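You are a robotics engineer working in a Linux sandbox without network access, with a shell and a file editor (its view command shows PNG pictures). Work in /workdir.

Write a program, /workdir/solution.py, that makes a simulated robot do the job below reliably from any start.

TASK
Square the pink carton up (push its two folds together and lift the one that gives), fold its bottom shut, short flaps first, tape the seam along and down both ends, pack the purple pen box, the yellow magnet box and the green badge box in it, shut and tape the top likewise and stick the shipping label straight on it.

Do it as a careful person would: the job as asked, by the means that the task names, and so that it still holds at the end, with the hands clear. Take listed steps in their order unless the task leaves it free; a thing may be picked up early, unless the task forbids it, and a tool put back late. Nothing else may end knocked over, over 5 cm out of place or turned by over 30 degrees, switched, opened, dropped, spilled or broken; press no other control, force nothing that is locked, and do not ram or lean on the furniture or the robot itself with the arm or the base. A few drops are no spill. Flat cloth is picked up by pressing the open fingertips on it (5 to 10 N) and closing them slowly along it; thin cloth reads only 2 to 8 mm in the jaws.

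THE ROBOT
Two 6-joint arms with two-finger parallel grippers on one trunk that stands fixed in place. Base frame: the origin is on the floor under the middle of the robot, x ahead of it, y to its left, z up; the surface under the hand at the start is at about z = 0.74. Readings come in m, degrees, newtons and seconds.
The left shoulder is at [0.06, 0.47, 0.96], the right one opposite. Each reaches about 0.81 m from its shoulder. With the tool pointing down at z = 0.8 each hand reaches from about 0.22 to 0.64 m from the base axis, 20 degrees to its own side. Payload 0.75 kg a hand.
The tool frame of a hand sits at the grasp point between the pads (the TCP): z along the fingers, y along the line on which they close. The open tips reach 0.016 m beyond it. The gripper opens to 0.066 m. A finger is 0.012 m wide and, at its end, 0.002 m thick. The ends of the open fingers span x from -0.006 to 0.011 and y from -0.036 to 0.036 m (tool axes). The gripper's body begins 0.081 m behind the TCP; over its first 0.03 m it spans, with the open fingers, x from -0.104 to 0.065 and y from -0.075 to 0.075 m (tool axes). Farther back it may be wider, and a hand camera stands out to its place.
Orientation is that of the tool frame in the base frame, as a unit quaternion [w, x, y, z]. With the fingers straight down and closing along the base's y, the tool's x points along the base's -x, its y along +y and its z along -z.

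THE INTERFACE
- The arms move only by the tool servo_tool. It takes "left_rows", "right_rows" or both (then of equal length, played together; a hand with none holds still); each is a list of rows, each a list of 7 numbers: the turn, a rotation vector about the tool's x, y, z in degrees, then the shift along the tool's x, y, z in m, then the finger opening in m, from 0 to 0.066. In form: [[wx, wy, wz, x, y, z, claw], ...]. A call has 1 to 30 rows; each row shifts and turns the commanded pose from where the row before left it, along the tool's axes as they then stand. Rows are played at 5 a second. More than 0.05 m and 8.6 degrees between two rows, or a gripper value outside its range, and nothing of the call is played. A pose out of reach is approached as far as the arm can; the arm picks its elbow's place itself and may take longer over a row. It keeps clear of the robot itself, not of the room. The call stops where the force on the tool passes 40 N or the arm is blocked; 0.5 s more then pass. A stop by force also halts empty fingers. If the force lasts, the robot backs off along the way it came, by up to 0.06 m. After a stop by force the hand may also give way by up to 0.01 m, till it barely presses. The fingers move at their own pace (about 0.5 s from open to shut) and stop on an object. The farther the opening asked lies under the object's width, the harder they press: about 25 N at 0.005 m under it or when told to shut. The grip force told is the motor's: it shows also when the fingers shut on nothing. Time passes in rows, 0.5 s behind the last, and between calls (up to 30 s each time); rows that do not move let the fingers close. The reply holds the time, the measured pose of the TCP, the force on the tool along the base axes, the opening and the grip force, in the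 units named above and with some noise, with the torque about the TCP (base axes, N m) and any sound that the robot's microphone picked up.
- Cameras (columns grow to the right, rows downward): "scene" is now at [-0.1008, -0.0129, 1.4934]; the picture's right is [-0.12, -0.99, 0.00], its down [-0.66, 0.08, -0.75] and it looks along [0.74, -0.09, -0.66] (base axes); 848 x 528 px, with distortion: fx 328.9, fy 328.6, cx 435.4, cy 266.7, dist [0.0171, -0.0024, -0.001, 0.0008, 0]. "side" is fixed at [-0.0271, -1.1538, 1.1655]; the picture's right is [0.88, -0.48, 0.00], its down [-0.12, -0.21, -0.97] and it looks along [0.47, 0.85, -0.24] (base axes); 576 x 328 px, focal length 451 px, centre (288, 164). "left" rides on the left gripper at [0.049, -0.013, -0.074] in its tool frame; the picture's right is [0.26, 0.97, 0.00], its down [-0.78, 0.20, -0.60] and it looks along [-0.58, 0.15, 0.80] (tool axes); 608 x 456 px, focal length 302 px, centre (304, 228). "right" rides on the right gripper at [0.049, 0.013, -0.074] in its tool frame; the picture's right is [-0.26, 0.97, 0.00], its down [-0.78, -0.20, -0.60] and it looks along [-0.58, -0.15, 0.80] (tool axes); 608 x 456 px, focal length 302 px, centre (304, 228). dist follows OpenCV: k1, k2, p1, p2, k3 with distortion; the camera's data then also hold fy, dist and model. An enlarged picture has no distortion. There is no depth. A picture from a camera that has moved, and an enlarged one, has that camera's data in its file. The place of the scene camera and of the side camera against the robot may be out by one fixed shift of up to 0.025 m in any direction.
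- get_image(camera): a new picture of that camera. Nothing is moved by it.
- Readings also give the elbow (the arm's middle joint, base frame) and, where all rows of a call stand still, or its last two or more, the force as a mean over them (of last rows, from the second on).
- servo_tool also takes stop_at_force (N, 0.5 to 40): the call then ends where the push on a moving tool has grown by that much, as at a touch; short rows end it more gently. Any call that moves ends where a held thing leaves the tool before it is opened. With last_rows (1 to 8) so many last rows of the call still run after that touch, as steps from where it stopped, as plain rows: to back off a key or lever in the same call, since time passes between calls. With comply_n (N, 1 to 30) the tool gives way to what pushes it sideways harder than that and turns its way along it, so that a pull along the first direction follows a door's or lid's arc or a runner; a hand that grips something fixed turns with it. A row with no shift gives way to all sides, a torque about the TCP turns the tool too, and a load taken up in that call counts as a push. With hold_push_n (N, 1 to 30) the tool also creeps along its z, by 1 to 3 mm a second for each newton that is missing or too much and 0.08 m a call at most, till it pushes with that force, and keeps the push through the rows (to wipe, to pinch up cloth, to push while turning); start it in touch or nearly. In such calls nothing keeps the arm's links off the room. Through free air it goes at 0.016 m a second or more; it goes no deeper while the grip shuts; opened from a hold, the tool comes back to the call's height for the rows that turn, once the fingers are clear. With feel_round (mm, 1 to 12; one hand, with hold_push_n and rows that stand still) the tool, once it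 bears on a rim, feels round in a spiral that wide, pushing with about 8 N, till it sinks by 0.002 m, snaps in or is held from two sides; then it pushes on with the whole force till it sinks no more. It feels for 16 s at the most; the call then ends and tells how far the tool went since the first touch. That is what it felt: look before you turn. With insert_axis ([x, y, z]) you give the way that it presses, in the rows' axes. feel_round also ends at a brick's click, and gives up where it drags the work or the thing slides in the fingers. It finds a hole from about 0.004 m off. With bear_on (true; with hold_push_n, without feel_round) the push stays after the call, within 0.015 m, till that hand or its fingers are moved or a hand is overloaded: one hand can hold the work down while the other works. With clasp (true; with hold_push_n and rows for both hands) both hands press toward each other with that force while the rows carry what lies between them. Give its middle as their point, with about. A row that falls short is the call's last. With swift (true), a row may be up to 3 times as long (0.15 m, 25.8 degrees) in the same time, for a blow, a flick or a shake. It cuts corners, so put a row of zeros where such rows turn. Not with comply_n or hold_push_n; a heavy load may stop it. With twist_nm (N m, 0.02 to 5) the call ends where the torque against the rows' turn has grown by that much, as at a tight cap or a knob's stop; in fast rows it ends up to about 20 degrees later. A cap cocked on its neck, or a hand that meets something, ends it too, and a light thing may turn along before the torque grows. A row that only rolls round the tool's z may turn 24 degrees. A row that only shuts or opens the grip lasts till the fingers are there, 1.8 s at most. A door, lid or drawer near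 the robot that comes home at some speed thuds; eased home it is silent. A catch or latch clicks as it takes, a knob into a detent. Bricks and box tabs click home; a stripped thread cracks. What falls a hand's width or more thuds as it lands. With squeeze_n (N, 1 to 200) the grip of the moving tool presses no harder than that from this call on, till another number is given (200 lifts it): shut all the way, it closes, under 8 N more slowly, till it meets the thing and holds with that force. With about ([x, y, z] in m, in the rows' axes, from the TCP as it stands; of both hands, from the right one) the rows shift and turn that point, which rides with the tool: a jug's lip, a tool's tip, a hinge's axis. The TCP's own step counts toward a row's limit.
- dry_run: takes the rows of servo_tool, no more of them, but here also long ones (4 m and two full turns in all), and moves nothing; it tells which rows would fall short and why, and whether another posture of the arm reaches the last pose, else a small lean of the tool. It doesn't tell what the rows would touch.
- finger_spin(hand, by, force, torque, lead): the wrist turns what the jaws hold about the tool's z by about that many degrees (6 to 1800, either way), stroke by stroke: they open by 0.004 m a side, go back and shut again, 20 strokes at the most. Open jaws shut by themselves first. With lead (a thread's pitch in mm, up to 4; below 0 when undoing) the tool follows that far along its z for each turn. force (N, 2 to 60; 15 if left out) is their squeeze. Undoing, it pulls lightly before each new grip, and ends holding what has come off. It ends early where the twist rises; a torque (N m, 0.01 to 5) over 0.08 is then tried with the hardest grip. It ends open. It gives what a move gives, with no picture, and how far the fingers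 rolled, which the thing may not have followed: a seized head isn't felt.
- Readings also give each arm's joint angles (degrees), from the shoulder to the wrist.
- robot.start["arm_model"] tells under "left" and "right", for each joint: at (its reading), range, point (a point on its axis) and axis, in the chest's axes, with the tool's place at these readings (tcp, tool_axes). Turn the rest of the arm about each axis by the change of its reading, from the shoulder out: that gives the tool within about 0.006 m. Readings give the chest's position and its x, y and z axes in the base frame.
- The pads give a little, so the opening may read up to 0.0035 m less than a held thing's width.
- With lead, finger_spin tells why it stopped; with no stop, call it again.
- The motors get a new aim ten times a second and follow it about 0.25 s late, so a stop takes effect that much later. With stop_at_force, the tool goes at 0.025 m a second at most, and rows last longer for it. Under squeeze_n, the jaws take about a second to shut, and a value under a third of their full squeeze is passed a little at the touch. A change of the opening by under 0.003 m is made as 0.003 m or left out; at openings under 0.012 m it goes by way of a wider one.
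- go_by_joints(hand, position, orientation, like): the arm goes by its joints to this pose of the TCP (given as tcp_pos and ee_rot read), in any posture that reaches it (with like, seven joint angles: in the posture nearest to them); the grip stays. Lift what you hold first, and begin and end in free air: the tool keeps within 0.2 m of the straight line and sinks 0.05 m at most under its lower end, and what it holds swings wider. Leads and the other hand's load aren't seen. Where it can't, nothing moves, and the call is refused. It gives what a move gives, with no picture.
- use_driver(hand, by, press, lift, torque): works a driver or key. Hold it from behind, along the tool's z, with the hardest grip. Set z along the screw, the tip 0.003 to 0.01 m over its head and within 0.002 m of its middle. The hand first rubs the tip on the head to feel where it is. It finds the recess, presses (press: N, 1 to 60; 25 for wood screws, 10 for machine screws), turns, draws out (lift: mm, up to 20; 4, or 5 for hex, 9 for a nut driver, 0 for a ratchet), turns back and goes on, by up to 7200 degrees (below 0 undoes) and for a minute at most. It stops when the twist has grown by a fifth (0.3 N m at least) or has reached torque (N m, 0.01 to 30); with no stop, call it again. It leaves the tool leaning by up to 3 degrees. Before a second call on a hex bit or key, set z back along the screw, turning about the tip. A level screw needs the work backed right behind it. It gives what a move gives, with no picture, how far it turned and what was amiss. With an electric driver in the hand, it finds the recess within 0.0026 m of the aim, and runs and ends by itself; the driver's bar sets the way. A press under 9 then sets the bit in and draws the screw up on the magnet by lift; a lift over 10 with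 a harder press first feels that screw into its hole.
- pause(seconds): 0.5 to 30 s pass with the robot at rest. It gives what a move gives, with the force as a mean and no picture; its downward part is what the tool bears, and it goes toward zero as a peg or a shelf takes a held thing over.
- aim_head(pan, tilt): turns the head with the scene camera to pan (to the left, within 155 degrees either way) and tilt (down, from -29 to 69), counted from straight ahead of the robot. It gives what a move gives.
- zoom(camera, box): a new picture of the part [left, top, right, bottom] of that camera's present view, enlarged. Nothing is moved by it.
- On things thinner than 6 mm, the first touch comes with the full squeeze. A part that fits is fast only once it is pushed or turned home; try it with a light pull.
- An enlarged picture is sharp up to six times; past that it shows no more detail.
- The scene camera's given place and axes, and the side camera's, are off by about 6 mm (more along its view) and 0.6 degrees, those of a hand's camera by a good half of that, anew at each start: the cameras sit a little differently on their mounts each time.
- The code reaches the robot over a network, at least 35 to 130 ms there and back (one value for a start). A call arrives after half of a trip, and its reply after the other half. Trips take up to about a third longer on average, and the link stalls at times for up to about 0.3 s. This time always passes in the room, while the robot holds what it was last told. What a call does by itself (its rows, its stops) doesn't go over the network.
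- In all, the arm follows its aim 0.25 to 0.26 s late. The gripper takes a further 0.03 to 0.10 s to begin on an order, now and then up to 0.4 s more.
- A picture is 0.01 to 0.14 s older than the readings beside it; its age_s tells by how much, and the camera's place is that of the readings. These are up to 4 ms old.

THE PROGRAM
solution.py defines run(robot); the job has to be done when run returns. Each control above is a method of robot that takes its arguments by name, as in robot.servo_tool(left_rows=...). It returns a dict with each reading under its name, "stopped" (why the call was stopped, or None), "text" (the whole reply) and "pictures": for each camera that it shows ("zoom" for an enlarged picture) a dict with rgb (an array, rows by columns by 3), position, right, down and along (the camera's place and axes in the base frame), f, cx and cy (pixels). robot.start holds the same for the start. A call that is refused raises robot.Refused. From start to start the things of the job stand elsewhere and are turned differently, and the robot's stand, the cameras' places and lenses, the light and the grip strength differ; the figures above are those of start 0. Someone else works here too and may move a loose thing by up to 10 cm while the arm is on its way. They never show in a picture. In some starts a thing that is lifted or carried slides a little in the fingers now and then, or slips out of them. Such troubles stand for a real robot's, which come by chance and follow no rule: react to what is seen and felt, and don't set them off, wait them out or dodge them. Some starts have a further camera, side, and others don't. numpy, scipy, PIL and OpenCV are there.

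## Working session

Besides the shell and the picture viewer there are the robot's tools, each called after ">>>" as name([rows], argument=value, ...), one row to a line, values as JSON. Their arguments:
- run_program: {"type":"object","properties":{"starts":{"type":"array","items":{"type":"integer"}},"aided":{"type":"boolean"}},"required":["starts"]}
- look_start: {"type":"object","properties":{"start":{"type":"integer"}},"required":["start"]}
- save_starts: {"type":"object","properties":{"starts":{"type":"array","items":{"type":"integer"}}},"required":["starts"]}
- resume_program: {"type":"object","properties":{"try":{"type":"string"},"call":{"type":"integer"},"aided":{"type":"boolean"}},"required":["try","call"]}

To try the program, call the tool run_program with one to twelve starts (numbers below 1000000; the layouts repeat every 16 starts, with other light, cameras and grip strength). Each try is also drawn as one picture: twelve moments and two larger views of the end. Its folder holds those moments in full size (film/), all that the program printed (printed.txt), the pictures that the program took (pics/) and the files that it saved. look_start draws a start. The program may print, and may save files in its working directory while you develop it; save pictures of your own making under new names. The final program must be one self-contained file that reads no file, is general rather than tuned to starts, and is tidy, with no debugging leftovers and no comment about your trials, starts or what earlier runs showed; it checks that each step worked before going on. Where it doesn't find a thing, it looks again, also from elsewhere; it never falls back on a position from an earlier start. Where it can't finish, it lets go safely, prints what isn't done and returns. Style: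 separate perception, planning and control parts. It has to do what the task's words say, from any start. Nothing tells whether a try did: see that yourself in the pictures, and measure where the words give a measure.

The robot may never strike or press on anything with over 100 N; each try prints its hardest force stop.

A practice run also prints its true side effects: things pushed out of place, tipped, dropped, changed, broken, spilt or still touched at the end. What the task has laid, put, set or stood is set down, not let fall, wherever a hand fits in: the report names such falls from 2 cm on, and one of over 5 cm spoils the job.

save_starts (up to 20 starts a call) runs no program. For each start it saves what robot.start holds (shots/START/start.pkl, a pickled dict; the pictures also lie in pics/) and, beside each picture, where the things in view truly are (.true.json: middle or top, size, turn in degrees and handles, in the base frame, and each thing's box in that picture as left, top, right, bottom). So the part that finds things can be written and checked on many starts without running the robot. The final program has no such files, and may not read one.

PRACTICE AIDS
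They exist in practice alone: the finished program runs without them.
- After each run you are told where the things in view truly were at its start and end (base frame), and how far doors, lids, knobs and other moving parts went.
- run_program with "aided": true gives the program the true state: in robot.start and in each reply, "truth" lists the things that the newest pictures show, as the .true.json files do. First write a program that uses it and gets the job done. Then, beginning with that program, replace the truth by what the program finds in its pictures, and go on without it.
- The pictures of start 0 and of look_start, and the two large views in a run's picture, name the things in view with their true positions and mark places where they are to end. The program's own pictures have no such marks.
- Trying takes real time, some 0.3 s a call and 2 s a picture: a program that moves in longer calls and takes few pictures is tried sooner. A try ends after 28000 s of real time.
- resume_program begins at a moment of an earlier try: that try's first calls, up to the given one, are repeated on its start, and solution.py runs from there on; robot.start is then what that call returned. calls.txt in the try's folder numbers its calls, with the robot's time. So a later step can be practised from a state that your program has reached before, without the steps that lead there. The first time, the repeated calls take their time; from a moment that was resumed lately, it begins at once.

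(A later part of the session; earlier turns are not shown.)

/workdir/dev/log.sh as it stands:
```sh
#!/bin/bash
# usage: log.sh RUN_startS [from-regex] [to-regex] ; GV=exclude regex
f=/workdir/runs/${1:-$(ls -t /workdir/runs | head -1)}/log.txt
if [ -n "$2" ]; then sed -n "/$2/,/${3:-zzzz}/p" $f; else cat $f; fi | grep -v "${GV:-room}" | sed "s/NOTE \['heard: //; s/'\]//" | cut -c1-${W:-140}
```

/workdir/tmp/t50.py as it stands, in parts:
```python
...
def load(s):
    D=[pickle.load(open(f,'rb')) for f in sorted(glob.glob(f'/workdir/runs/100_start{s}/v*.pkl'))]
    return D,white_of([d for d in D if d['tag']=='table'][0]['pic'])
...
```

View /workdir/runs/109_start34/film.png

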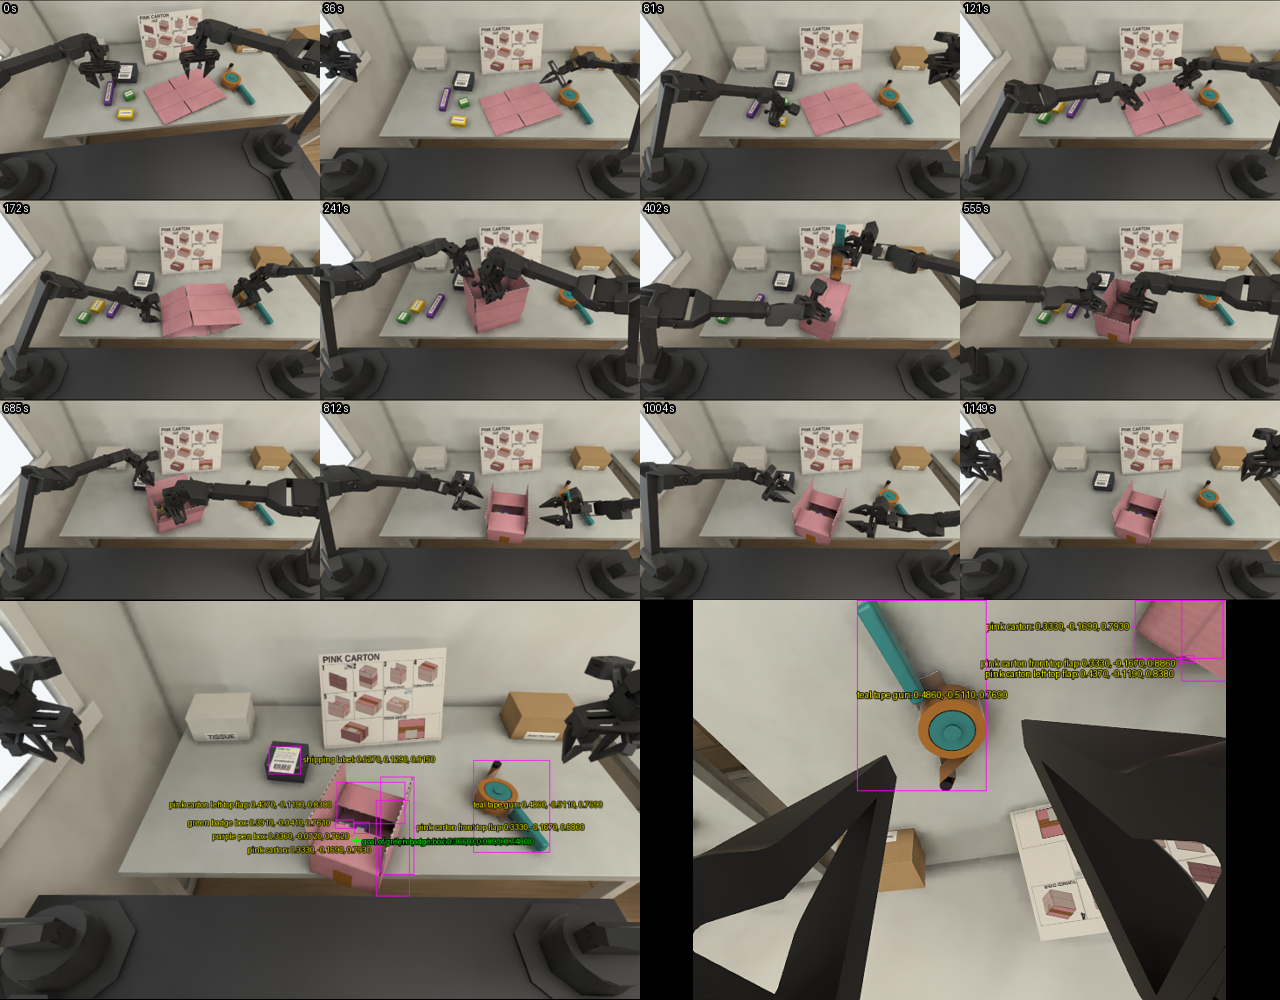

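```bash
cd /workdir; grep -H "first flap" runs/10[3-9]*/log.txt | cut -c1-140; GV='bear\|pressed\|gun misfit' dev/log.sh 109_start37 "MARK work2" "TROUBLE" | head -190 | cut -c1-130
```

```text
runs/103_start32/log.txt:   first flap    L [317 -43 838] miss [-1  2 -7] F [1 2 7] gap 14.3 call 411
runs/103_start32/log.txt:   first flap    R [ 364 -125  848] miss [0 0 0] F [ 0  0 11] gap 40.0 call 411
runs/103_start32/log.txt:   first flap    L [315 -49 850] miss [-4 -5  5] F [ 1  0 13] gap 13.9 call 493
runs/103_start32/log.txt:   first flap    R [ 365 -126  847] miss [-4 -4 -1] F [-10 -10  20] gap 38.7 call 493
runs/103_start32/log.txt:   first flap    L [316 -46 850] miss [-6 -7  5] F [ 0  1 14] gap 13.9 call 576
runs/103_start32/log.txt:   first flap    R [ 369 -122  848] miss [-3 -4  0] F [ -8 -10  19] gap 39.1 call 576
runs/103_start32/log.txt:   first flap    L [318 -44 849] miss [-6 -7  4] F [ 0 -1 13] gap 13.9 call 660
runs/103_start32/log.txt:   first flap    R [ 369 -119  847] miss [-6 -4 -1] F [-10  -9  20] gap 38.7 call 660
runs/105_start32/log.txt:   first flap    L [316 -48 850] miss [-4 -7  5] F [ 0 -1 13] gap 13.9 call 453
runs/105_start32/log.txt:   first flap    R [ 366 -122  847] miss [-3 -2 -1] F [-6 -6 18] gap 39.4 call 453
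runs/105_start32/log.txt:     true first flap [ 410 -102  792] hd 160 e [-0. -0. -1.] th 88 bt:90 fb:90 ft:90 lb:90 lt:96 rt:91
runs/105_start32/log.txt:   first flap    L [322 -59 849] miss [-6 -6  4] F [-4  5 14] gap 13.6 call 522
runs/105_start32/log.txt:   first flap    R [ 364 -142  865] miss [ 6 -1 17] F [-11 -14  30] gap 39.4 call 522
runs/105_start32/log.txt:     true first flap [ 409 -120  792] hd 145 e [-0.  0. -1.] th 88 bt:90 ft:68 lt:96 rb:90 rt:90
runs/105_start32/log.txt:   first flap    L [336 -48 849] miss [-3 -4  4] F [-3  6 15] gap 13.0 call 540
runs/105_start32/log.txt:   first flap    R [ 375 -133  864] miss [ 7 -2 16] F [-12 -13  30] gap 40.0 call 540
runs/105_start32/log.txt:     true first flap [ 421 -110  792] hd 146 e [-0.  0. -1.] th 88 bt:90 ft:68 lt:96 rb:90 rt:90
runs/105_start32/log.txt:   first flap    L [348 -40 849] miss [-3 -5  4] F [-1  1 12] gap 14.3 call 558
runs/105_start32/log.txt:   first flap    R [ 378 -126  847] miss [-2 -3 -1] F [-7 -7 17] gap 39.4 call 558
runs/105_start32/log.txt:     true first flap [ 424 -113  792] hd 146 e [-0.  0. -1.] th 88 bt:90 ft:90 lt:96 rb:90 rt:90
runs/105_start32/log.txt:   first flap    L [352 -41 849] miss [-5 -6  4] F [-3  4 13] gap 13.0 call 576
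runs/105_start32/log.txt:   first flap    R [ 391 -124  864] miss [ 5 -1 16] F [-10 -12  28] gap 39.7 call 576
runs/105_start32/log.txt:     true first flap [ 438 -103  792] hd 145 e [-0.  0. -1.] th 88 bt:90 ft:68 lt:96 rb:90 rt:90
runs/106_start32/log.txt:   first flap    L [314 -49 850] miss [-7 -8  5] F [ 1 -2 12] gap 13.3 call 451
runs/106_start32/log.txt:   first flap    R [ 366 -121  847] miss [-3 -1 -1] F [-6 -6 15] gap 39.1 call 451
runs/108_start33/log.txt:   first flap    L [426 -14 959] miss [-4 -6  1] F [1 0 1] gap 40.1 call 179
runs/108_start33/log.txt:   first flap    R [ 367 -116  931] miss [-1 -2  0] F [-2 -2 14] gap 40.1 call 179
runs/108_start36/log.txt:   first flap    L [419 -22 960] miss [-5 -4  2] F [-2  1  1] gap 40.4 call 196
runs/108_start36/log.txt:   first flap    R [ 360 -126  930] miss [-2 -2 -1] F [-3 -2 14] gap 40.0 call 196
runs/109_start34/log.txt:   first flap    L [425 -19 957] miss [-3 -5 -1] F [-3  2  1] gap 40.1 call 205
runs/109_start34/log.txt:   first flap    R [ 361 -120  929] miss [ 0 -3 -2] F [-1 -2 11] gap 39.8 call 205
runs/109_start34/log.txt:   first flap    L [314 -41 835] miss [ -5   0 -10] F [ 0 -2  4] gap 13.7 call 439
runs/109_start34/log.txt:   first flap    R [ 357 -130  837] miss [ -6  -9 -11] F [-3 -6  8] gap 39.8 call 439
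runs/109_start37/log.txt:   first flap    L [425 -11 960] miss [-4 -3  2] F [-3  3  1] gap 40.6 call 207
runs/109_start37/log.txt:   first flap    R [ 369 -116  932] miss [-1 -1  1] F [-3 -3 16] gap 39.4 call 207
runs/109_start37/log.txt:   first flap    L [417 -18 959] miss [-6 -6  1] F [-1  2  2] gap 40.2 call 290
runs/109_start37/log.txt:   first flap    R [ 362 -120  932] miss [-5  1  1] F [-5 -1 15] gap 40.6 call 290
runs/109_start37/log.txt:   first flap    L [317 -42 841] miss [-1  2 -4] F [2 2 9] gap 13.7 call 506
runs/109_start37/log.txt:   first flap    R [ 364 -125  848] miss [0 0 0] F [-1 -2 12] gap 39.8 call 506
runs/109_start37/log.txt:   first flap    L [312 -53 852] miss [-5 -7  7] F [-1  2 15] gap 14.0 call 598
runs/109_start37/log.txt:   first flap    R [ 360 -133  848] miss [-4 -6  0] F [-11 -13  23] gap 40.6 call 598
MARK work2 call 284 t 484
   first flap    L [417 -18 959] miss [-6 -6  1] F [-1  2  2] gap 40.2 call 290
   first flap    R [ 362 -120  932] miss [-5  1  1] F [-5 -1 15] gap 40.6 call 290
   call 291   carton [0.014] [ 396. -100.] [-20.  88.  56.  91.  85.  84.]
     true  [ 398 -100  876] hd -20 e [ 0. -0.  1.] th 88 bb:54 bt:3 fb:90 lb:94 rb:97
   second flap   L [404 -72 936] miss [ 2 -1  4] F [ 1 -2 12] gap 40.2 call 293
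   second flap   R [ 363 -119  932] miss [-5  3  1] F [ 0  2 13] gap 40.2 call 293
   call 295   carton [0.013] [397. -99.] [-20.  88.  92.  92.  85.  84.]
     true  [399 -99 876] hd -20 e [ 0. -0.  1.] th 88 bb:90 bt:4 fb:90 lb:94 rb:97
   straddle      L [326 -73 936] miss [-1  0  2] F [ 0  1 15] gap 65.9 call 300
   call 301   carton [0.032] [ 396. -100.] [-20.  88.  96.  93.  85.  83.]
     true  [ 398 -102  876] hd -20 e [ 0. -0.  1.] th 88 bb:90 fb:90 lb:94 rb:97
MARK long2 call 301 t 525
   gun gripped   R [ 451 -531  746] miss [-2 -2 -3] F [-1  0  2] gap 22.2 call 308
   roll (0.162,-0.044,-15) miss [-2  4  4] track [ 0 -5  0] F [-3 -2 -3] gap 22 call 311 
   held -1.0 5.7 0.28
   roll (0.162,-0.044,-15) miss [-3  3 -1] track [ 0 -5  0] F [-2 -2 -6] gap 22 call 313 
   roll (0.136,-0.015,-14,-3.7,-1.5) miss [-4  5 -1] track [ 0 -5  0] F [ 4 -1 -6] gap 22 call 315 
   roll (0.162,-0.02,-15) miss [ 2 -3  4] track [ 0 -5  0] F [-4 -2 -5] gap 22 call 316 
   roll (0.162,-0.044,-15) miss [ 3 -2  4] track [-7 -5  0] F [ 0  0 -3] gap 22 call 317 
   held -1.0 0.9 0.22
   roll (0.162,-0.044,-15) miss [ 0 -3  2] track [-7 -5  0] F [-5 -2 -4] gap 22 call 319 
   roll (0.136,-0.015,-14,-3.7,-1.5) miss [-4  5 -3] track [-7 -5  0] F [ 5  0 -6] gap 23 call 321 
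   roll (0.162,-0.02,-15) miss [ 1 -1  2] track [-7 -5  0] F [-3 -2 -4] gap 22 call 322 
   roll (0.162,-0.044,-15) miss [0 0 1] track [-14  -5   0] F [ 1 -1 -3] gap 22 call 323 
   held -0.0 0.6 0.22
   roll (0.162,-0.044,-15) miss [-1 -1 -2] track [-14  -5   0] F [-3 -1 -5] gap 22 call 325 
   NOTE rip
   roll (0.136,-0.015,-14,-3.7,-1.5) miss [-2  6 -1] track [-14  -5   0] F [ 4 -1 -7] gap 23 call 327 
   roll (0.134,0.03,-5,-1,-0.5) miss [-3  4  0] track [-14  -5   0] F [ 4  2 -4] gap 22 call 328 
   roll (0.11399999999999999,0.028,9.0,-0.5,0,0.0) miss [-1  2 -2] track [-14   0   0] F [ 4  2 -4] gap 22 call 329 
   held -0.0 0.4 0.22
   NOTE rip
   roll (0.106,0.012,15.0,-0.5,6,0.0) miss [2 3 0] track [-14   0   0] F [1 3 2] gap 22 call 331 
   NOTE rip
   roll (0.068,0.012,20.757575757575758,0,6) miss [ 5 -2 -3] track [-14   0   0] F [2 2 0] gap 22 call 332 
   NOTE rip
   roll (0.03,0.012,26.85714285714286,0,6) miss [ 5  0 -2] track [-14   0  -3] F [4 2 1] gap 22 call 334 
   NOTE rip, rip
   roll (-0.01,0.012,34.285714285714285,0,6) miss [ 3  1 -2] track [-14   0  -3] F [0 2 0] gap 22 call 337 
   NOTE rip
   roll (-0.05,0.012,43.333333333333336,0,6) miss [3 1 1] track [-14   0  -5] F [ 0 -1  1] gap 22 call 339 
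   NOTE rip, rip
   roll (-0.09,0.012,54.0,0,6) miss [1 2 0] track [-14   0  -5] F [ 1 -1  2] gap 22 call 340 
   NOTE rip
   roll (-0.11,0.012,55,0,6) miss [0 2 0] track [-14   0  -5] F [ 2 -1  1] gap 22 call 341 
   roll (-0.122,0.012,55,0,6) miss [ -9   1 -10] track [-14   0  -5] F [ 0  0 -4] gap 22 call 342 
   roll (-0.137,-0.032,56) miss [-12   7   4] track [-9  0 -5] F [-2  0 -2] gap 22 call 343 
   NOTE rip
   roll (-0.136,-0.032,56,3,1) miss [-5  7  3] track [-9  0 -5] F [-4  0 -3] gap 23 call 345 
   NOTE rip
   roll (-0.136,-0.05,58,4.2,1.5) miss [2 5 2] track [-9  0 -5] F [-5  1 -2] gap 24 call 346 
   roll (-0.136,-0.049,48,3) miss [1 5 2] track [-9  0 -5] F [-4  2 -5] gap 24 call 347 
   roll (-0.136,-0.049,43,3) miss [1 5 4] track [-9  0 -5] F [-5  3 -5] gap 24 call 348 
   NOTE snap
   roll (-0.136,-0.049,38,3) miss [1 6 4] track [-9  0 -5] F [-5  3 -6] gap 24 call 349 
   gun laid      R [ 434 -539  750] miss [ 3 -2  0] F [ 2  0 -3] gap 21.8 call 357
   call 361   carton [0.031] [ 395. -102.] [-20.  88.  97.  93.  85.  83.]
     true  [ 397 -103  876] hd -20 e [0. 0. 1.] th 88 bb:90 fb:90 ft:2 lb:94 rb:97
   seam 1.0
   leg -1 ############........
   leg 1 ##.############.....
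MARK seal call 367 t 656
   call 368   carton [0.029] [ 396. -102.] [-19.  88.  99.  94.  85.  82.]
     true  [ 397 -103  876] hd -20 e [0. 0. 1.] th 88 bb:90 fb:90 ft:2 lb:94 rb:97
   call 372   carton [0.03] [ 395. -102.] [-20.  88.  99.  94.  85.  82.]
     true  [ 397 -103  876] hd -20 e [0. 0. 1.] th 88 bb:90 fb:90 ft:2 lb:94 rb:97
   clasped       L [425 -18 865] miss [0 0 0] F [ 0 16  3] gap 50.7 call 379
   clasped       R [ 366 -190  865] miss [ 1 -4  1] F [ -7 -15   5] gap 49.9 call 379
   turned        L [416  86 806] miss [1 2 0] F [ 1 11  2] gap 50.3 call 382
   turned        R [352 -84 802] miss [-3 -1 -4] F [ -5 -11   1] gap 49.5 call 382
   REFUSED go_by_joints
Setback: the robot refused: it found no way there; nothing moved
     true setback call 385 [368   3 792] hd 159 e [ 0. -0. -1.] th 88 bb:90 fb:90 lb:91
   call 392   carton [0.034] [363.   3.] [-20.  90.  96.  94.  85.  82.]
     true  [368   3 792] hd 161 e [-0. -0. -1.] th 90 
   call 394   carton [0.012] [366.   5.] [-21.  90.   1.  -0.   0.   0.]
     true  [368   3 792] hd 161 e [-0. -0. -1.] th 90 
   flaps pinched L [329 111 901] miss [-2  2 -5] F [0 0 1] gap 2.7 call 400
   flaps pinched R [269 -52 903] miss [-1  0 -3] F [0 0 1] gap 3.5 call 400
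   call 407   carton [0.015] [384.  19.] [-19.  90. -19. -21.   0.  -1.]
     true  [386  17 792] hd 163 e [-0. -0. -1.] th 90 bt:-20 ft:-20
MARK turn_over call 407 t 731
   call 408   carton [0.015] [384.  18.] [-19.  90. -20. -21.   0.  -1.]
     true  [386  17 792] hd 163 e [-0. -0. -1.] th 90 bt:-20 ft:-20
   box purple Place(middle=array([0.46 , 0.4  , 0.755]), yaw=-14.356852505222236, size=[0.165, 0.036, 0.03]) again [-0. -0.  0.] 0
   box gripped   L [458 400 752] miss [-2  0 -1] F [0 0 1] gap 35.1 call 417
   box in        L [341  -6 767] miss [2 3 0] F [0 2 4] gap 35.1 call 420
   call 424   carton [0.017] [384.  18.] [-19.  90. -19. -21.   0.  -1.]
     true  [386  17 792] hd 163 e [-0. -0. -1.] th 90 bt:-20 ft:-20
MARK purple call 425 t 760
   call 426   carton [0.016] [384.  18.] [-19.  90. -19. -21.   0.  -1.]
     true  [386  17 792] hd 163 e [-0. -0. -1.] th 90 bt:-20 ft:-20
   box yellow Place(middle=array([0.381, 0.348, 0.756]), yaw=-14.648290227249419, size=[0.075, 0.05, 0.032]) again [-1. -0.  0.] 0
   box gripped   L [382 347 753] miss [ 1 -1 -1] F [1 0 2] gap 49.1 call 435
   box in        L [345  64 768] miss [ 4 -2  0] F [ 1 -2  3] gap 49.1 call 438
   call 442   carton [0.016] [384.  19.] [-19.  90. -19. -21.   0.  -1.]
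     true  [386  17 792] hd 163 e [-0. -0. -1.] th 90 bt:-20 ft:-20
MARK yellow call 443 t 788
   call 444   carton [0.016] [384.  19.] [-19.  90. -19. -21.   0.  -1.]
     true  [386  17 792] hd 163 e [-0. -0. -1.] th 90 bt:-20 ft:-20
   box green Place(middle=array([0.444, 0.292, 0.758]), yaw=-115.79121862758785, size=[0.055, 0.05, 0.036]) again [-1. -0.  0.] 0 
   box gripped   L [443 291 755] miss [-1 -1 -1] F [0 0 2] gap 48.8 call 453
   box in        L [421  45 780] miss [10  2 10] F [-2  5 11] gap 48.8 call 457
   call 461   carton [0.017] [383.  19.] [-19.  90. -20. -21.   1.  -1.]
     true  [386  17 792] hd 163 e [-0. -0. -1.] th 90 bt:-20 ft:-20
MARK green call 462 t 819
   call 463   carton [0.017] [383.  19.] [-19.  90. -19. -21.   1.  -1.]
     true  [386  17 792] hd 163 e [-0. -0. -1.] th 90 bt:-20 ft:-20
   call 465   carton [0.017] [383.  19.] [-19.  90. -19. -21.   1.  -1.]
     true  [386  17 792] hd 163 e [-0. -0. -1.] th 90 bt:-20 ft:-20
   flaps pinched L [347 138 903] miss [-4 -4  1] F [0 0 1] gap 3.1 call 471
   flaps pinched R [281 -60 901] miss [-1  1 -1] F [0 0 1] gap 3.9 call 471
   call 477   carton [0.021] [413. -62.] [-70.  90. -13. -17.  -1.   0.]
     true  [414 -62 792] hd 109 e [ 0. -0. -1.] th 88 ft:-16
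   room left 3
   short flaps   L [387  15 819] miss [2 0 7] F [-1 -3  5] gap 24.6 call 482
   short flaps   R [ 449 -150  807] miss [ 5 -6  1] F [-4  3  4] gap 25.0 call 482
   call 487   carton [0.024] [418. -60.] [-72.  90. -13. -17.  85.  86.]
     true  [420 -62 792] hd 106 e [ 0. -0. -1.] th 88 ft:-16 lt:97
MARK short2 call 487 t 893
   call 488   carton [0.025] [419. -60.] [-72.  90. -13. -18.  85.  85.]
     true  [420 -62 792] hd 106 e [ 0. -0. -1.] th 88 ft:-16 lt:97
   flaps pinched L [489  37 899] miss [-4  0 -5] F [-1  1  1] gap 3.1 call 494
   flaps pinched R [297 -27 900] miss [ 1 -1 -3] F [0 0 2] gap 3.5 call 494
   call 500   carton [0.025] [ 393. -106.] [-22.  90. -14. -16.  85.  84.]
     true  [ 396 -110  792] hd 158 e [ 0.01  0.   -1.  ] th 90 ft:-15 lt:96
MARK work3 call 500 t 918
   first flap    L [317 -42 841] miss [-1  2 -4] F [2 2 9] gap 13.7 call 506
   first flap    R [ 364 -125  848] miss [0 0 0] F [-1 -2 12] gap 39.8 call 506
   call 507   carton [0.052] [ 394. -106.] [-22.  90. -14.  90.  85.  84.]
     true  [ 395 -109  792] hd 157 e [ 0. -0. -1.] th 88 bb:90 bt:-14 fb:90 ft:90 lb:90 lt:96 rb:90 rt:113
   second flap   L [403 -76 852] miss [3 2 3] F [-1  1 14] gap 40.2 call 509
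   second flap   R [ 364 -125  848] miss [0 0 0] F [-1 -2 14] gap 39.8 call 509
   call 511   carton [0.021] [ 394. -107.] [-22.  90.  92.  90.  85.  84.]
     true  [ 395 -109  792] hd 157 e [ 0. -0. -1.] th 88 bb:90 bt:90 fb:90 ft:90 lb:90 lt:96 rb:90 rt:91
   straddle      L [324 -80 852] miss [ 0 -1  1] F [ 0  2 15] gap 65.9 call 516
   call 517   carton [0.045] [ 392. -107.] [-22.  90.  93.  91.  85.  84.]
     true  [ 395 -109  792] hd 157 e [ 0. -0. -1.] th 88 bb:90 bt:90 fb:90 ft:90 lb:90 lt:96 rb:90 rt:90
MARK long3 call 517 t 965
   gun gripped   R [ 432 -535  749] miss [-1 -2  0] F [-1 -1  3] gap 23.0 call 524
   roll (0.162,-0.044,-15) miss [-3  4  7] track [ 5 -5  0] F [-4 -2 -4] gap 22 call 527 
   held -2.0 4.9 0.25
   roll (0.162,-0.044,-15) miss [-6  3 -3] track [ 5 -5  0] F [ 1 -1 -6] gap 22 call 529 
   roll (0.136,-0.015,-14,-3.7,-1.5) miss [-9  3  0] track [ 5 -5  0] F [ 4  1 -6] gap 22 call 531 
   roll (0.162,-0.02,-15) miss [-1 -2  7] track [ 5 -5  0] F [-4 -3 -3] gap 22 call 532 
   roll (0.162,-0.044,-15) miss [ 3 -2  9] track [-2 -5  0] F [ 1  1 -4] gap 22 call 533 
   held -2.0 0.6 0.23
   roll (0.162,-0.044,-15) miss [ 1 -1  6] track [-2 -5  0] F [ 1  1 -4] gap 22 call 535 
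   roll (0.136,-0.015,-14,-3.7,-1.5) miss [-9  3 -4] track [-2 -5  0] F [ 4  0 -6] gap 23 call 537 
   roll (0.162,-0.02,-15) miss [2 1 3] track [-2 -5  0] F [-3 -2 -5] gap 22 call 538 
   roll (0.162,-0.044,-15) miss [3 2 3] track [-9 -5  0] F [ 1  0 -4] gap 22 call 539 
   held 0.0 1.4 0.25
   roll (0.162,-0.044,-15) miss [ 1  0 -1] track [-9 -5  0] F [-3 -1 -5] gap 22 call 541 
   roll (0.136,-0.015,-14,-3.7,-1.5) miss [-8  5  0] track [-9 -5  0] F [ 7  1 -6] gap 23 call 543 
   roll (0.162,-0.02,-15) miss [1 1 3] track [-9 -5  0] F [-3 -2 -4] gap 22 call 544 
   roll (0.162,-0.044,-15) miss [2 1 5] track [-16  -5   0] F [ 0  0 -4] gap 22 call 545 
   held -0.0 1.1 0.27
   roll (0.162,-0.044,-15) miss [-1 -1 -1] track [-16  -5   0] F [-2 -2 -4] gap 22 call 547 
   NOTE rip
   roll (0.136,-0.015,-14,-3.7,-1.5) miss [-6  5 -1] track [-16  -5   0] F [ 4  0 -6] gap 23 call 549 
   roll (0.134,0.03,-5,-1,-0.5) miss [-7  4 -1] track [-16  -5   0] F [ 4  2 -5] gap 22 call 550 
   roll (0.11399999999999999,0.028,9.0,-0.5,0,0.0) miss [-3  3 -1] track [-16   0   0] F [ 3  2 -5] gap 22 call 551 
   held 0.0 0.5 0.26
   NOTE rip
   roll (0.106,0.012,15.0,-0.5,6,0.0) miss [1 3 3] track [-16   0   0] F [3 2 2] gap 22 call 553 
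   NOTE rip
   roll (0.068,0.012,20.757575757575758,0,6) miss [ 2 -1 -2] track [-16   0   3] F [2 2 0] gap 22 call 555 
   NOTE rip
   roll (0.03,0.012,26.85714285714286,0,6) miss [ 3 -1 -2] track [-16   0   1] F [1 3 0] gap 22 call 557 
   NOTE rip
   roll (-0.01,0.012,34.285714285714285,0,6) miss [ 0 -2 -2] track [-16   0   1] F [0 2 0] gap 22 call 560 
   NOTE rip
   roll (-0.05,0.012,43.333333333333336,0,6) miss [ 0  1 -1] track [-16   0  -1] F [1 0 2] gap 22 call 562 
   NOTE rip, rip
   roll (-0.09,0.012,54.0,0,6) miss [-1  2 -1] track [-16   0  -1] F [ 2 -4  2] gap 22 call 563 
   NOTE rip
   roll (-0.11,0.012,55,0,6) miss [-1  0 -1] track [-16   0  -1] F [ 2 -2  1] gap 22 call 564 
   roll (-0.122,0.012,55,0,6) miss [-5 -2 -7] track [-16   0  -1] F [ 1 -2 -2] gap 22 call 565 
   roll (-0.137,-0.032,56) miss [-12   7   5] track [-11   0  -1] F [-1 -2 -3] gap 22 call 566 
   NOTE rip
   roll (-0.136,-0.032,56,3,1) miss [-6  7  4] track [-11   0  -1] F [-4 -1 -2] gap 23 call 568 
   NOTE rip, snap, rip
   roll (-0.136,-0.05,58,4.2,1.5) miss [2 4 3] track [-11   0  -1] F [-4 -2 -2] gap 25 call 569 
   roll (-0.136,-0.049,48,3) miss [2 3 1] track [-11   0  -1] F [-5  2 -7] gap 25 call 570 
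   roll (-0.136,-0.049,43,3) miss [1 4 3] track [-11   0  -1] F [-4  3 -7] gap 25 call 571 
   NOTE snap
   roll (-0.136,-0.049,38,3) miss [1 4 4] track [-11   0  -1] F [-4  0 -6] gap 25 call 572 
   gun laid      R [ 433 -534  749] miss [1 2 0] F [ 3  0 -1] gap 21.8 call 580
   call 584   carton [0.038] [ 393. -107.] [-22.  90.  95.  92.  85.  84.]
```

View /workdir/runs/109_start37/film.png

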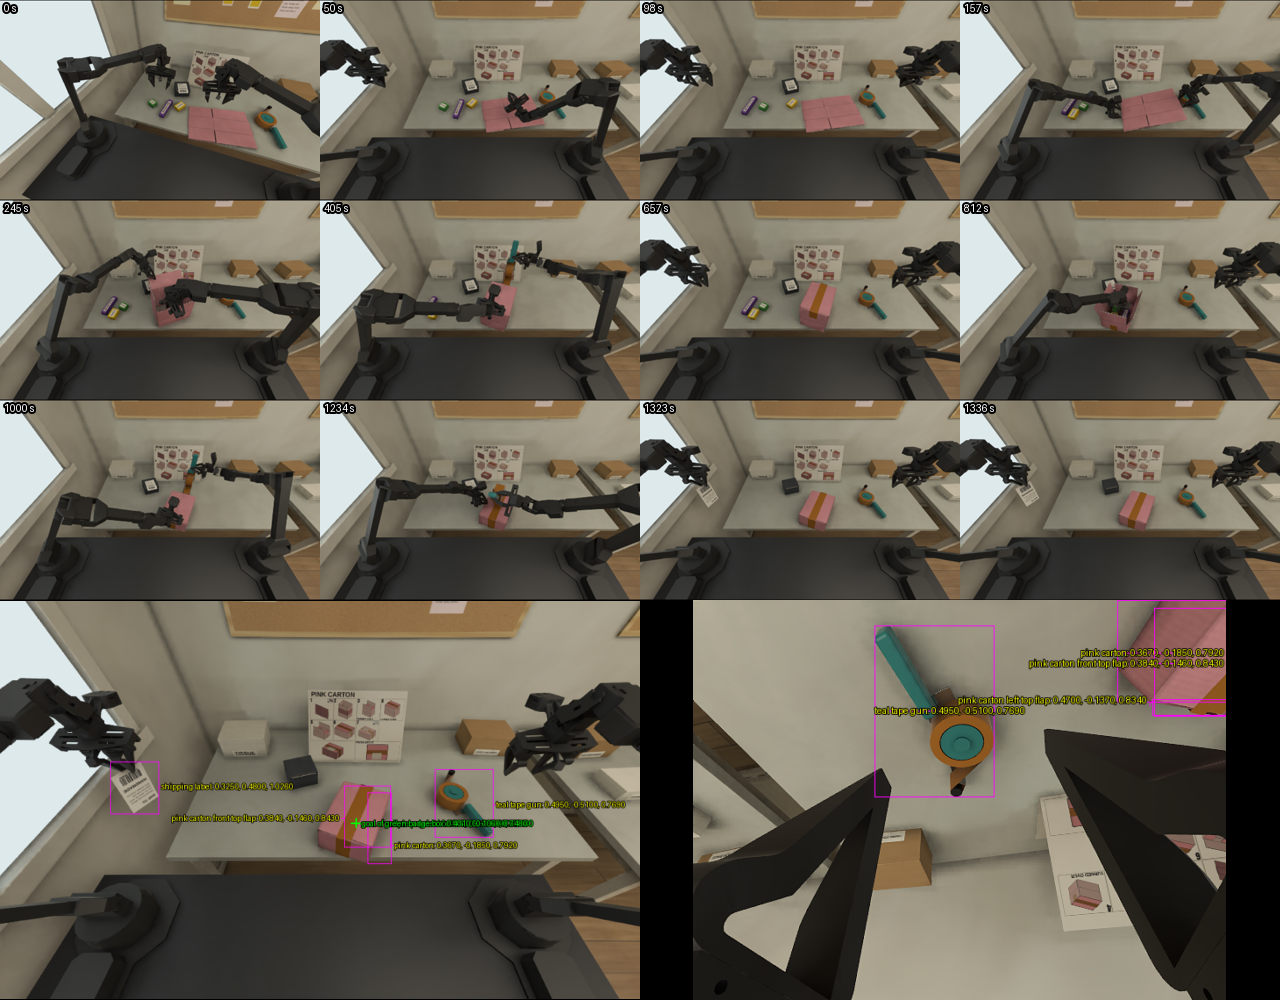

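```bash
cd /workdir; GV='bear\|pressed\|gun misfit\|true' dev/log.sh 109_start37 "MARK long call" "Setback" | cut -c1-120; echo ...; GV='bear\|pressed\|gun misfit\|  true\|0.012,[2345]' dev/log.sh 109_start37 "call 584" "TROUBLE" | cut -c1-120; ls runs/109_start37/pics | tail -32 | tr '\n' ' '
```

```text
MARK long call 218 t 364
   gun gripped   R [ 440 -538  748] miss [ 0 -3 -1] F [ 0 -1  2] gap 22.6 call 225
   roll (0.162,-0.044,-15) miss [-3  2  1] track [ 0 -5  0] F [-5 -2 -4] gap 22 call 228 
   held -12.0 0.6 0.31
   roll (0.162,-0.044,-15) miss [-4 -1 -5] track [ 0 -5  0] F [ 3  2 -6] gap 22 call 230 
   roll (0.136,-0.015,-14,-3.7,-1.5) miss [-5  6  2] track [ 0 -5  0] F [ 3  0 -6] gap 22 call 232 
   roll (0.162,-0.02,-15) miss [ 2 -1  8] track [ 0 -5  0] F [-4 -2 -4] gap 22 call 233 
   roll (0.162,-0.044,-15) miss [4 2 7] track [-7 -5  0] F [ 1  0 -3] gap 22 call 234 
   held -4.0 -1.2 0.2
   roll (0.162,-0.044,-15) miss [0 2 2] track [-7 -5  0] F [ 3  2 -4] gap 22 call 236 
   roll (0.136,-0.015,-14,-3.7,-1.5) miss [-5  5  2] track [-7 -5  0] F [ 5  0 -6] gap 23 call 238 
   roll (0.162,-0.02,-15) miss [ 1 -2  4] track [-7 -5  0] F [-4 -2 -4] gap 22 call 239 
   roll (0.162,-0.044,-15) miss [1 0 5] track [-14  -5   0] F [ 1  1 -2] gap 22 call 240 
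   held -1.0 -0.6 0.2
   roll (0.162,-0.044,-15) miss [ 1 -1  6] track [-14  -5   0] F [ 1  0 -2] gap 22 call 242 
   roll (0.136,-0.015,-14,-3.7,-1.5) miss [-3  5 -4] track [-14  -5   0] F [ 4 -1 -7] gap 23 call 244 
   roll (0.162,-0.02,-15) miss [ 1 -2  0] track [-14  -5   0] F [-4 -3 -4] gap 22 call 245 
   roll (0.162,-0.044,-15) miss [2 0 2] track [-21  -5   0] F [ 0  0 -2] gap 22 call 246 
   held -1.0 -0.1 0.24
   roll (0.162,-0.044,-15) miss [1 1 1] track [-21  -5   0] F [ 0  1 -3] gap 22 call 248 
   roll (0.136,-0.015,-14,-3.7,-1.5) miss [-4  5 -3] track [-21  -5   0] F [ 4 -1 -6] gap 24 call 250 
   roll (0.162,-0.02,-15) miss [-1 -1  0] track [-21  -5   0] F [-3 -1 -4] gap 22 call 251 
   gun laid      R [ 435 -535  760] miss [ 4  2 10] F [-2  2 15] gap 21.8 call 259
Setback: the tape does not take on the far end
...
   call 584   carton [0.038] [ 393. -107.] [-22.  90.  95.  92.  85.  84.]
   seam 1.0
   leg -1 ####################
   leg 1 ######.#############
   call 592   carton [0.038] [ 393. -108.] [-22.  90.  98.  92.  85.  83.]
MARK work4 call 592 t 1106
   first flap    L [312 -53 852] miss [-5 -7  7] F [-1  2 15] gap 14.0 call 598
   first flap    R [ 360 -133  848] miss [-4 -6  0] F [-11 -13  23] gap 40.6 call 598
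   call 599   carton [0.05] [ 394. -108.] [-23.  90.  98.  90.  85.  85.]
   second flap   L [405 -80 852] miss [4 0 3] F [ 2  0 11] gap 40.2 call 601
   second flap   R [ 362 -129  848] miss [-1 -2  0] F [-4 -5 17] gap 39.8 call 601
   call 603   carton [0.039] [ 397. -103.] [-22.  90.  91.  90.  85.  84.]
   straddle      L [326 -73 852] miss [-1  2  1] F [-2  2 14] gap 65.9 call 608
   call 609   carton [0.062] [ 396. -103.] [-22.  90.  92.  91.  85.  84.]
MARK long4 call 609 t 1153
   gun gripped   R [ 441 -530  750] miss [-2 -2  1] F [-2  0  2] gap 21.8 call 616
   roll (0.162,-0.044,-15) miss [-2  7  7] track [ 5 -5  0] F [-3 -2 -3] gap 22 call 619 
   held -2.0 4.9 0.25
   roll (0.162,-0.044,-15) miss [-4  4 -1] track [ 5 -5  0] F [ 0  0 -6] gap 22 call 621 
   roll (0.136,-0.015,-14,-3.7,-1.5) miss [-9  5  4] track [ 5 -5  0] F [ 5  1 -6] gap 22 call 623 
   roll (0.162,-0.02,-15) miss [ 0  0 11] track [ 5 -5  0] F [-3 -2 -4] gap 22 call 624 
   roll (0.162,-0.044,-15) miss [ 3  1 10] track [-2 -5  0] F [ 1  0 -3] gap 22 call 625 
   held -1.0 0.3 0.23
   roll (0.162,-0.044,-15) miss [ 1  1 10] track [-2 -5  0] F [ 0 -1 -4] gap 22 call 627 
   roll (0.136,-0.015,-14,-3.7,-1.5) miss [-10   3  -5] track [-2 -5  0] F [ 4  0 -7] gap 23 call 629 
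   roll (0.162,-0.02,-15) miss [ 1 -3  3] track [-2 -5  0] F [-3 -2 -3] gap 22 call 630 
   roll (0.162,-0.044,-15) miss [ 1 -1  2] track [-9 -5  0] F [ 0  0 -2] gap 22 call 631 
   held 0.0 0.3 0.25
   roll (0.162,-0.044,-15) miss [ 2 -2  0] track [-9 -5  0] F [ 0  0 -4] gap 22 call 633 
   roll (0.136,-0.015,-14,-3.7,-1.5) miss [-10   4  -3] track [-9 -5  0] F [ 5  0 -7] gap 23 call 635 
   roll (0.162,-0.02,-15) miss [-2  2  1] track [-9 -5  0] F [-4 -2 -4] gap 22 call 636 
   roll (0.162,-0.044,-15) miss [-2  0  1] track [-16  -5   0] F [ 0  0 -3] gap 22 call 637 
   held -0.0 1.0 0.27
   roll (0.162,-0.044,-15) miss [-4  0 -1] track [-16  -5   0] F [-4 -2 -4] gap 22 call 639 
   NOTE rip, snap, rip
   roll (0.136,-0.015,-14,-3.7,-1.5) miss [-5  4 -2] track [-16  -5   0] F [ 4  1 -7] gap 23 call 641 
   roll (0.134,0.03,-5,-1,-0.5) miss [-4  5 -1] track [-16  -5   0] F [ 4  2 -6] gap 22 call 642 
   roll (0.11399999999999999,0.028,9.0,-0.5,0,0.0) miss [-2  4 -1] track [-16   0   0] F [ 3  3 -5] gap 22 call 643 
   held 1.0 0.5 0.27
   NOTE rip
   roll (0.106,0.012,15.0,-0.5,6,0.0) miss [4 3 5] track [-16   0   0] F [2 2 4] gap 22 call 645 
   NOTE rip
   NOTE rip
   NOTE rip
   NOTE rip
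   NOTE rip
   NOTE rip
   roll (-0.137,-0.032,56) miss [-15   8   1] track [-11   0   0] F [-1 -2 -3] gap 22 call 658 
   NOTE rip
   roll (-0.136,-0.032,56,3,1) miss [-9  9 -1] track [-11   0   0] F [-4 -2 -2] gap 23 call 660 
   NOTE rip
   roll (-0.136,-0.05,58,4.2,1.5) miss [ 0  6 -1] track [-11   0   0] F [-3 -1 -3] gap 24 call 661 
   NOTE snap, rip
   roll (-0.136,-0.049,48,3) miss [-2  5  0] track [-11   0   0] F [-5  2 -7] gap 24 call 662 
   NOTE snap
   gun laid      R [ 437 -542  750] miss [ 6 -5  1] F [ 2  0 -2] gap 21.8 call 670
   call 674   carton [0.038] [ 396. -103.] [-22.  90.  95.  92.  85.  84.]
   seam 1.0
   leg -1 ####################
   leg 1 ##########.#########
MARK seal2 call 680 t 1290
   call 681   carton [0.038] [ 396. -103.] [-22.  90.  95.  92.  85.  84.]
   label on carton None Place(middle=array([ 0.396, -0.103,  0.793]), yaw=-22.188502917200395, size=(0.248, 0.1780000000
   room left 5
   label pinched L [584  87 820] miss [2 3 5] F [-5  5  5] gap 0.0 call 690
Setback: the label has stayed on its feeder
   call 698   carton [0.038] [ 396. -103.] [-22.  90.  95.  92.  85.  84.]
   label on carton None Place(middle=array([ 0.396, -0.103,  0.793]), yaw=-22.188502917200395, size=(0.248, 0.1780000000
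Setback: the label is not to be seen
   call 715   carton [0.039] [ 396. -103.] [-22.  90.  95.  92.  85.  84.]
   label on carton None Place(middle=array([ 0.396, -0.103,  0.793]), yaw=-22.188502917200395, size=(0.248, 0.1780000000
Setback: the label is not to be seen
   call 732   carton [0.038] [ 396. -103.] [-22.  90.  96.  92.  85.  84.]
   label on carton None Place(middle=array([ 0.396, -0.103,  0.793]), yaw=-22.229259695468564, size=(0.248, 0.1780000000
TROUBLE stick_label the label is not on the carton
772_scene.json 772_scene.png 773_zoom.json 773_zoom.png 776_zoom.json 776_zoom.png 777_zoom.json 777_zoom.png 778_zoom.json 778_zoom.png 779_zoom.json 779_zoom.png 781_scene.json 781_scene.png 782_zoom.json 782_zoom.png 784_scene.json 784_scene.png 785_zoom.json 785_zoom.png 786_left.json 786_left.png 787_right.json 787_right.png 789_scene.json 789_scene.png 790_zoom.json 790_zoom.png 793_zoom.json 793_zoom.png 794_zoom.json 794_zoom.png 
```

```bash
cd /workdir; ls runs/109_start37/pics | grep right.png | tr '\n' ' '; ls runs/109_start34/pics | grep right.png | tr '\n' ' '; ls runs/108_start3*/pics/*right.png; cat dev/sheet.py; ls runs/109_start37/v*.pkl | tail -40 | tr '\n' ' ' | sed 's/runs.109_start37.//g'
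```

```text
000_right.png 413_right.png 646_right.png 739_right.png 770_right.png 787_right.png 000_right.png 323_right.png runs/108_start33/pics/000_right.png
runs/108_start33/pics/288_right.png
runs/108_start36/pics/000_right.png
runs/108_start36/pics/299_right.png
import sys
from PIL import Image, ImageDraw
import os
def sheet(paths,out,cols=2,w=760):
    ims=[Image.open(p).convert('RGB') for p in paths]
    ims=[i.resize((w,int(i.height*w/i.width)),Image.LANCZOS) for i in ims]
    h=max(i.height for i in ims); rows=(len(ims)+cols-1)//cols
    S=Image.new('RGB',(cols*w,rows*h))
    for k,i in enumerate(ims):
        d=ImageDraw.Draw(i); d.rectangle([0,0,110,12],fill=(0,0,0)); d.text((2,0),os.path.basename(paths[k])[:-4],fill=(255,255,0))
        S.paste(i,((k%cols)*w,(k//cols)*h))
    S.save(out)
if __name__=='__main__':
    sheet(sys.argv[3:],'/workdir/tmp/s.png',int(sys.argv[1]),int(sys.argv[2]))
v591.pkl v592.pkl v599.pkl v603.pkl v609.pkl v610.pkl v612.pkl v620.pkl v626.pkl v632.pkl v638.pkl v644.pkl v674.pkl v675.pkl v679.pkl v681.pkl v682.pkl v683.pkl v692.pkl v693.pkl v698.pkl v699.pkl v700.pkl v701.pkl v704.pkl v707.pkl v708.pkl v709.pkl v712.pkl v715.pkl v716.pkl v717.pkl v718.pkl v721.pkl v724.pkl v725.pkl v726.pkl v729.pkl v732.pkl v733.pkl 
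```

```bash
cd /workdir; python - <<'E'
import pickle
from PIL import Image
for n in (584,585,683,692):
    try:
        d=pickle.load(open(f'runs/109_start37/v{n}.pkl','rb')); Image.fromarray(d['pic']['rgb']).save(f'tmp/v{n}.png')
    except Exception as e: print(e)
E
R=runs/109_start37/pics; python dev/sheet.py 3 560 runs/108_start33/pics/288_right.png $R/413_right.png $R/646_right.png $R/739_right.png tmp/v585.png tmp/v683.png tmp/v692.png
```

```text
(no output)
```

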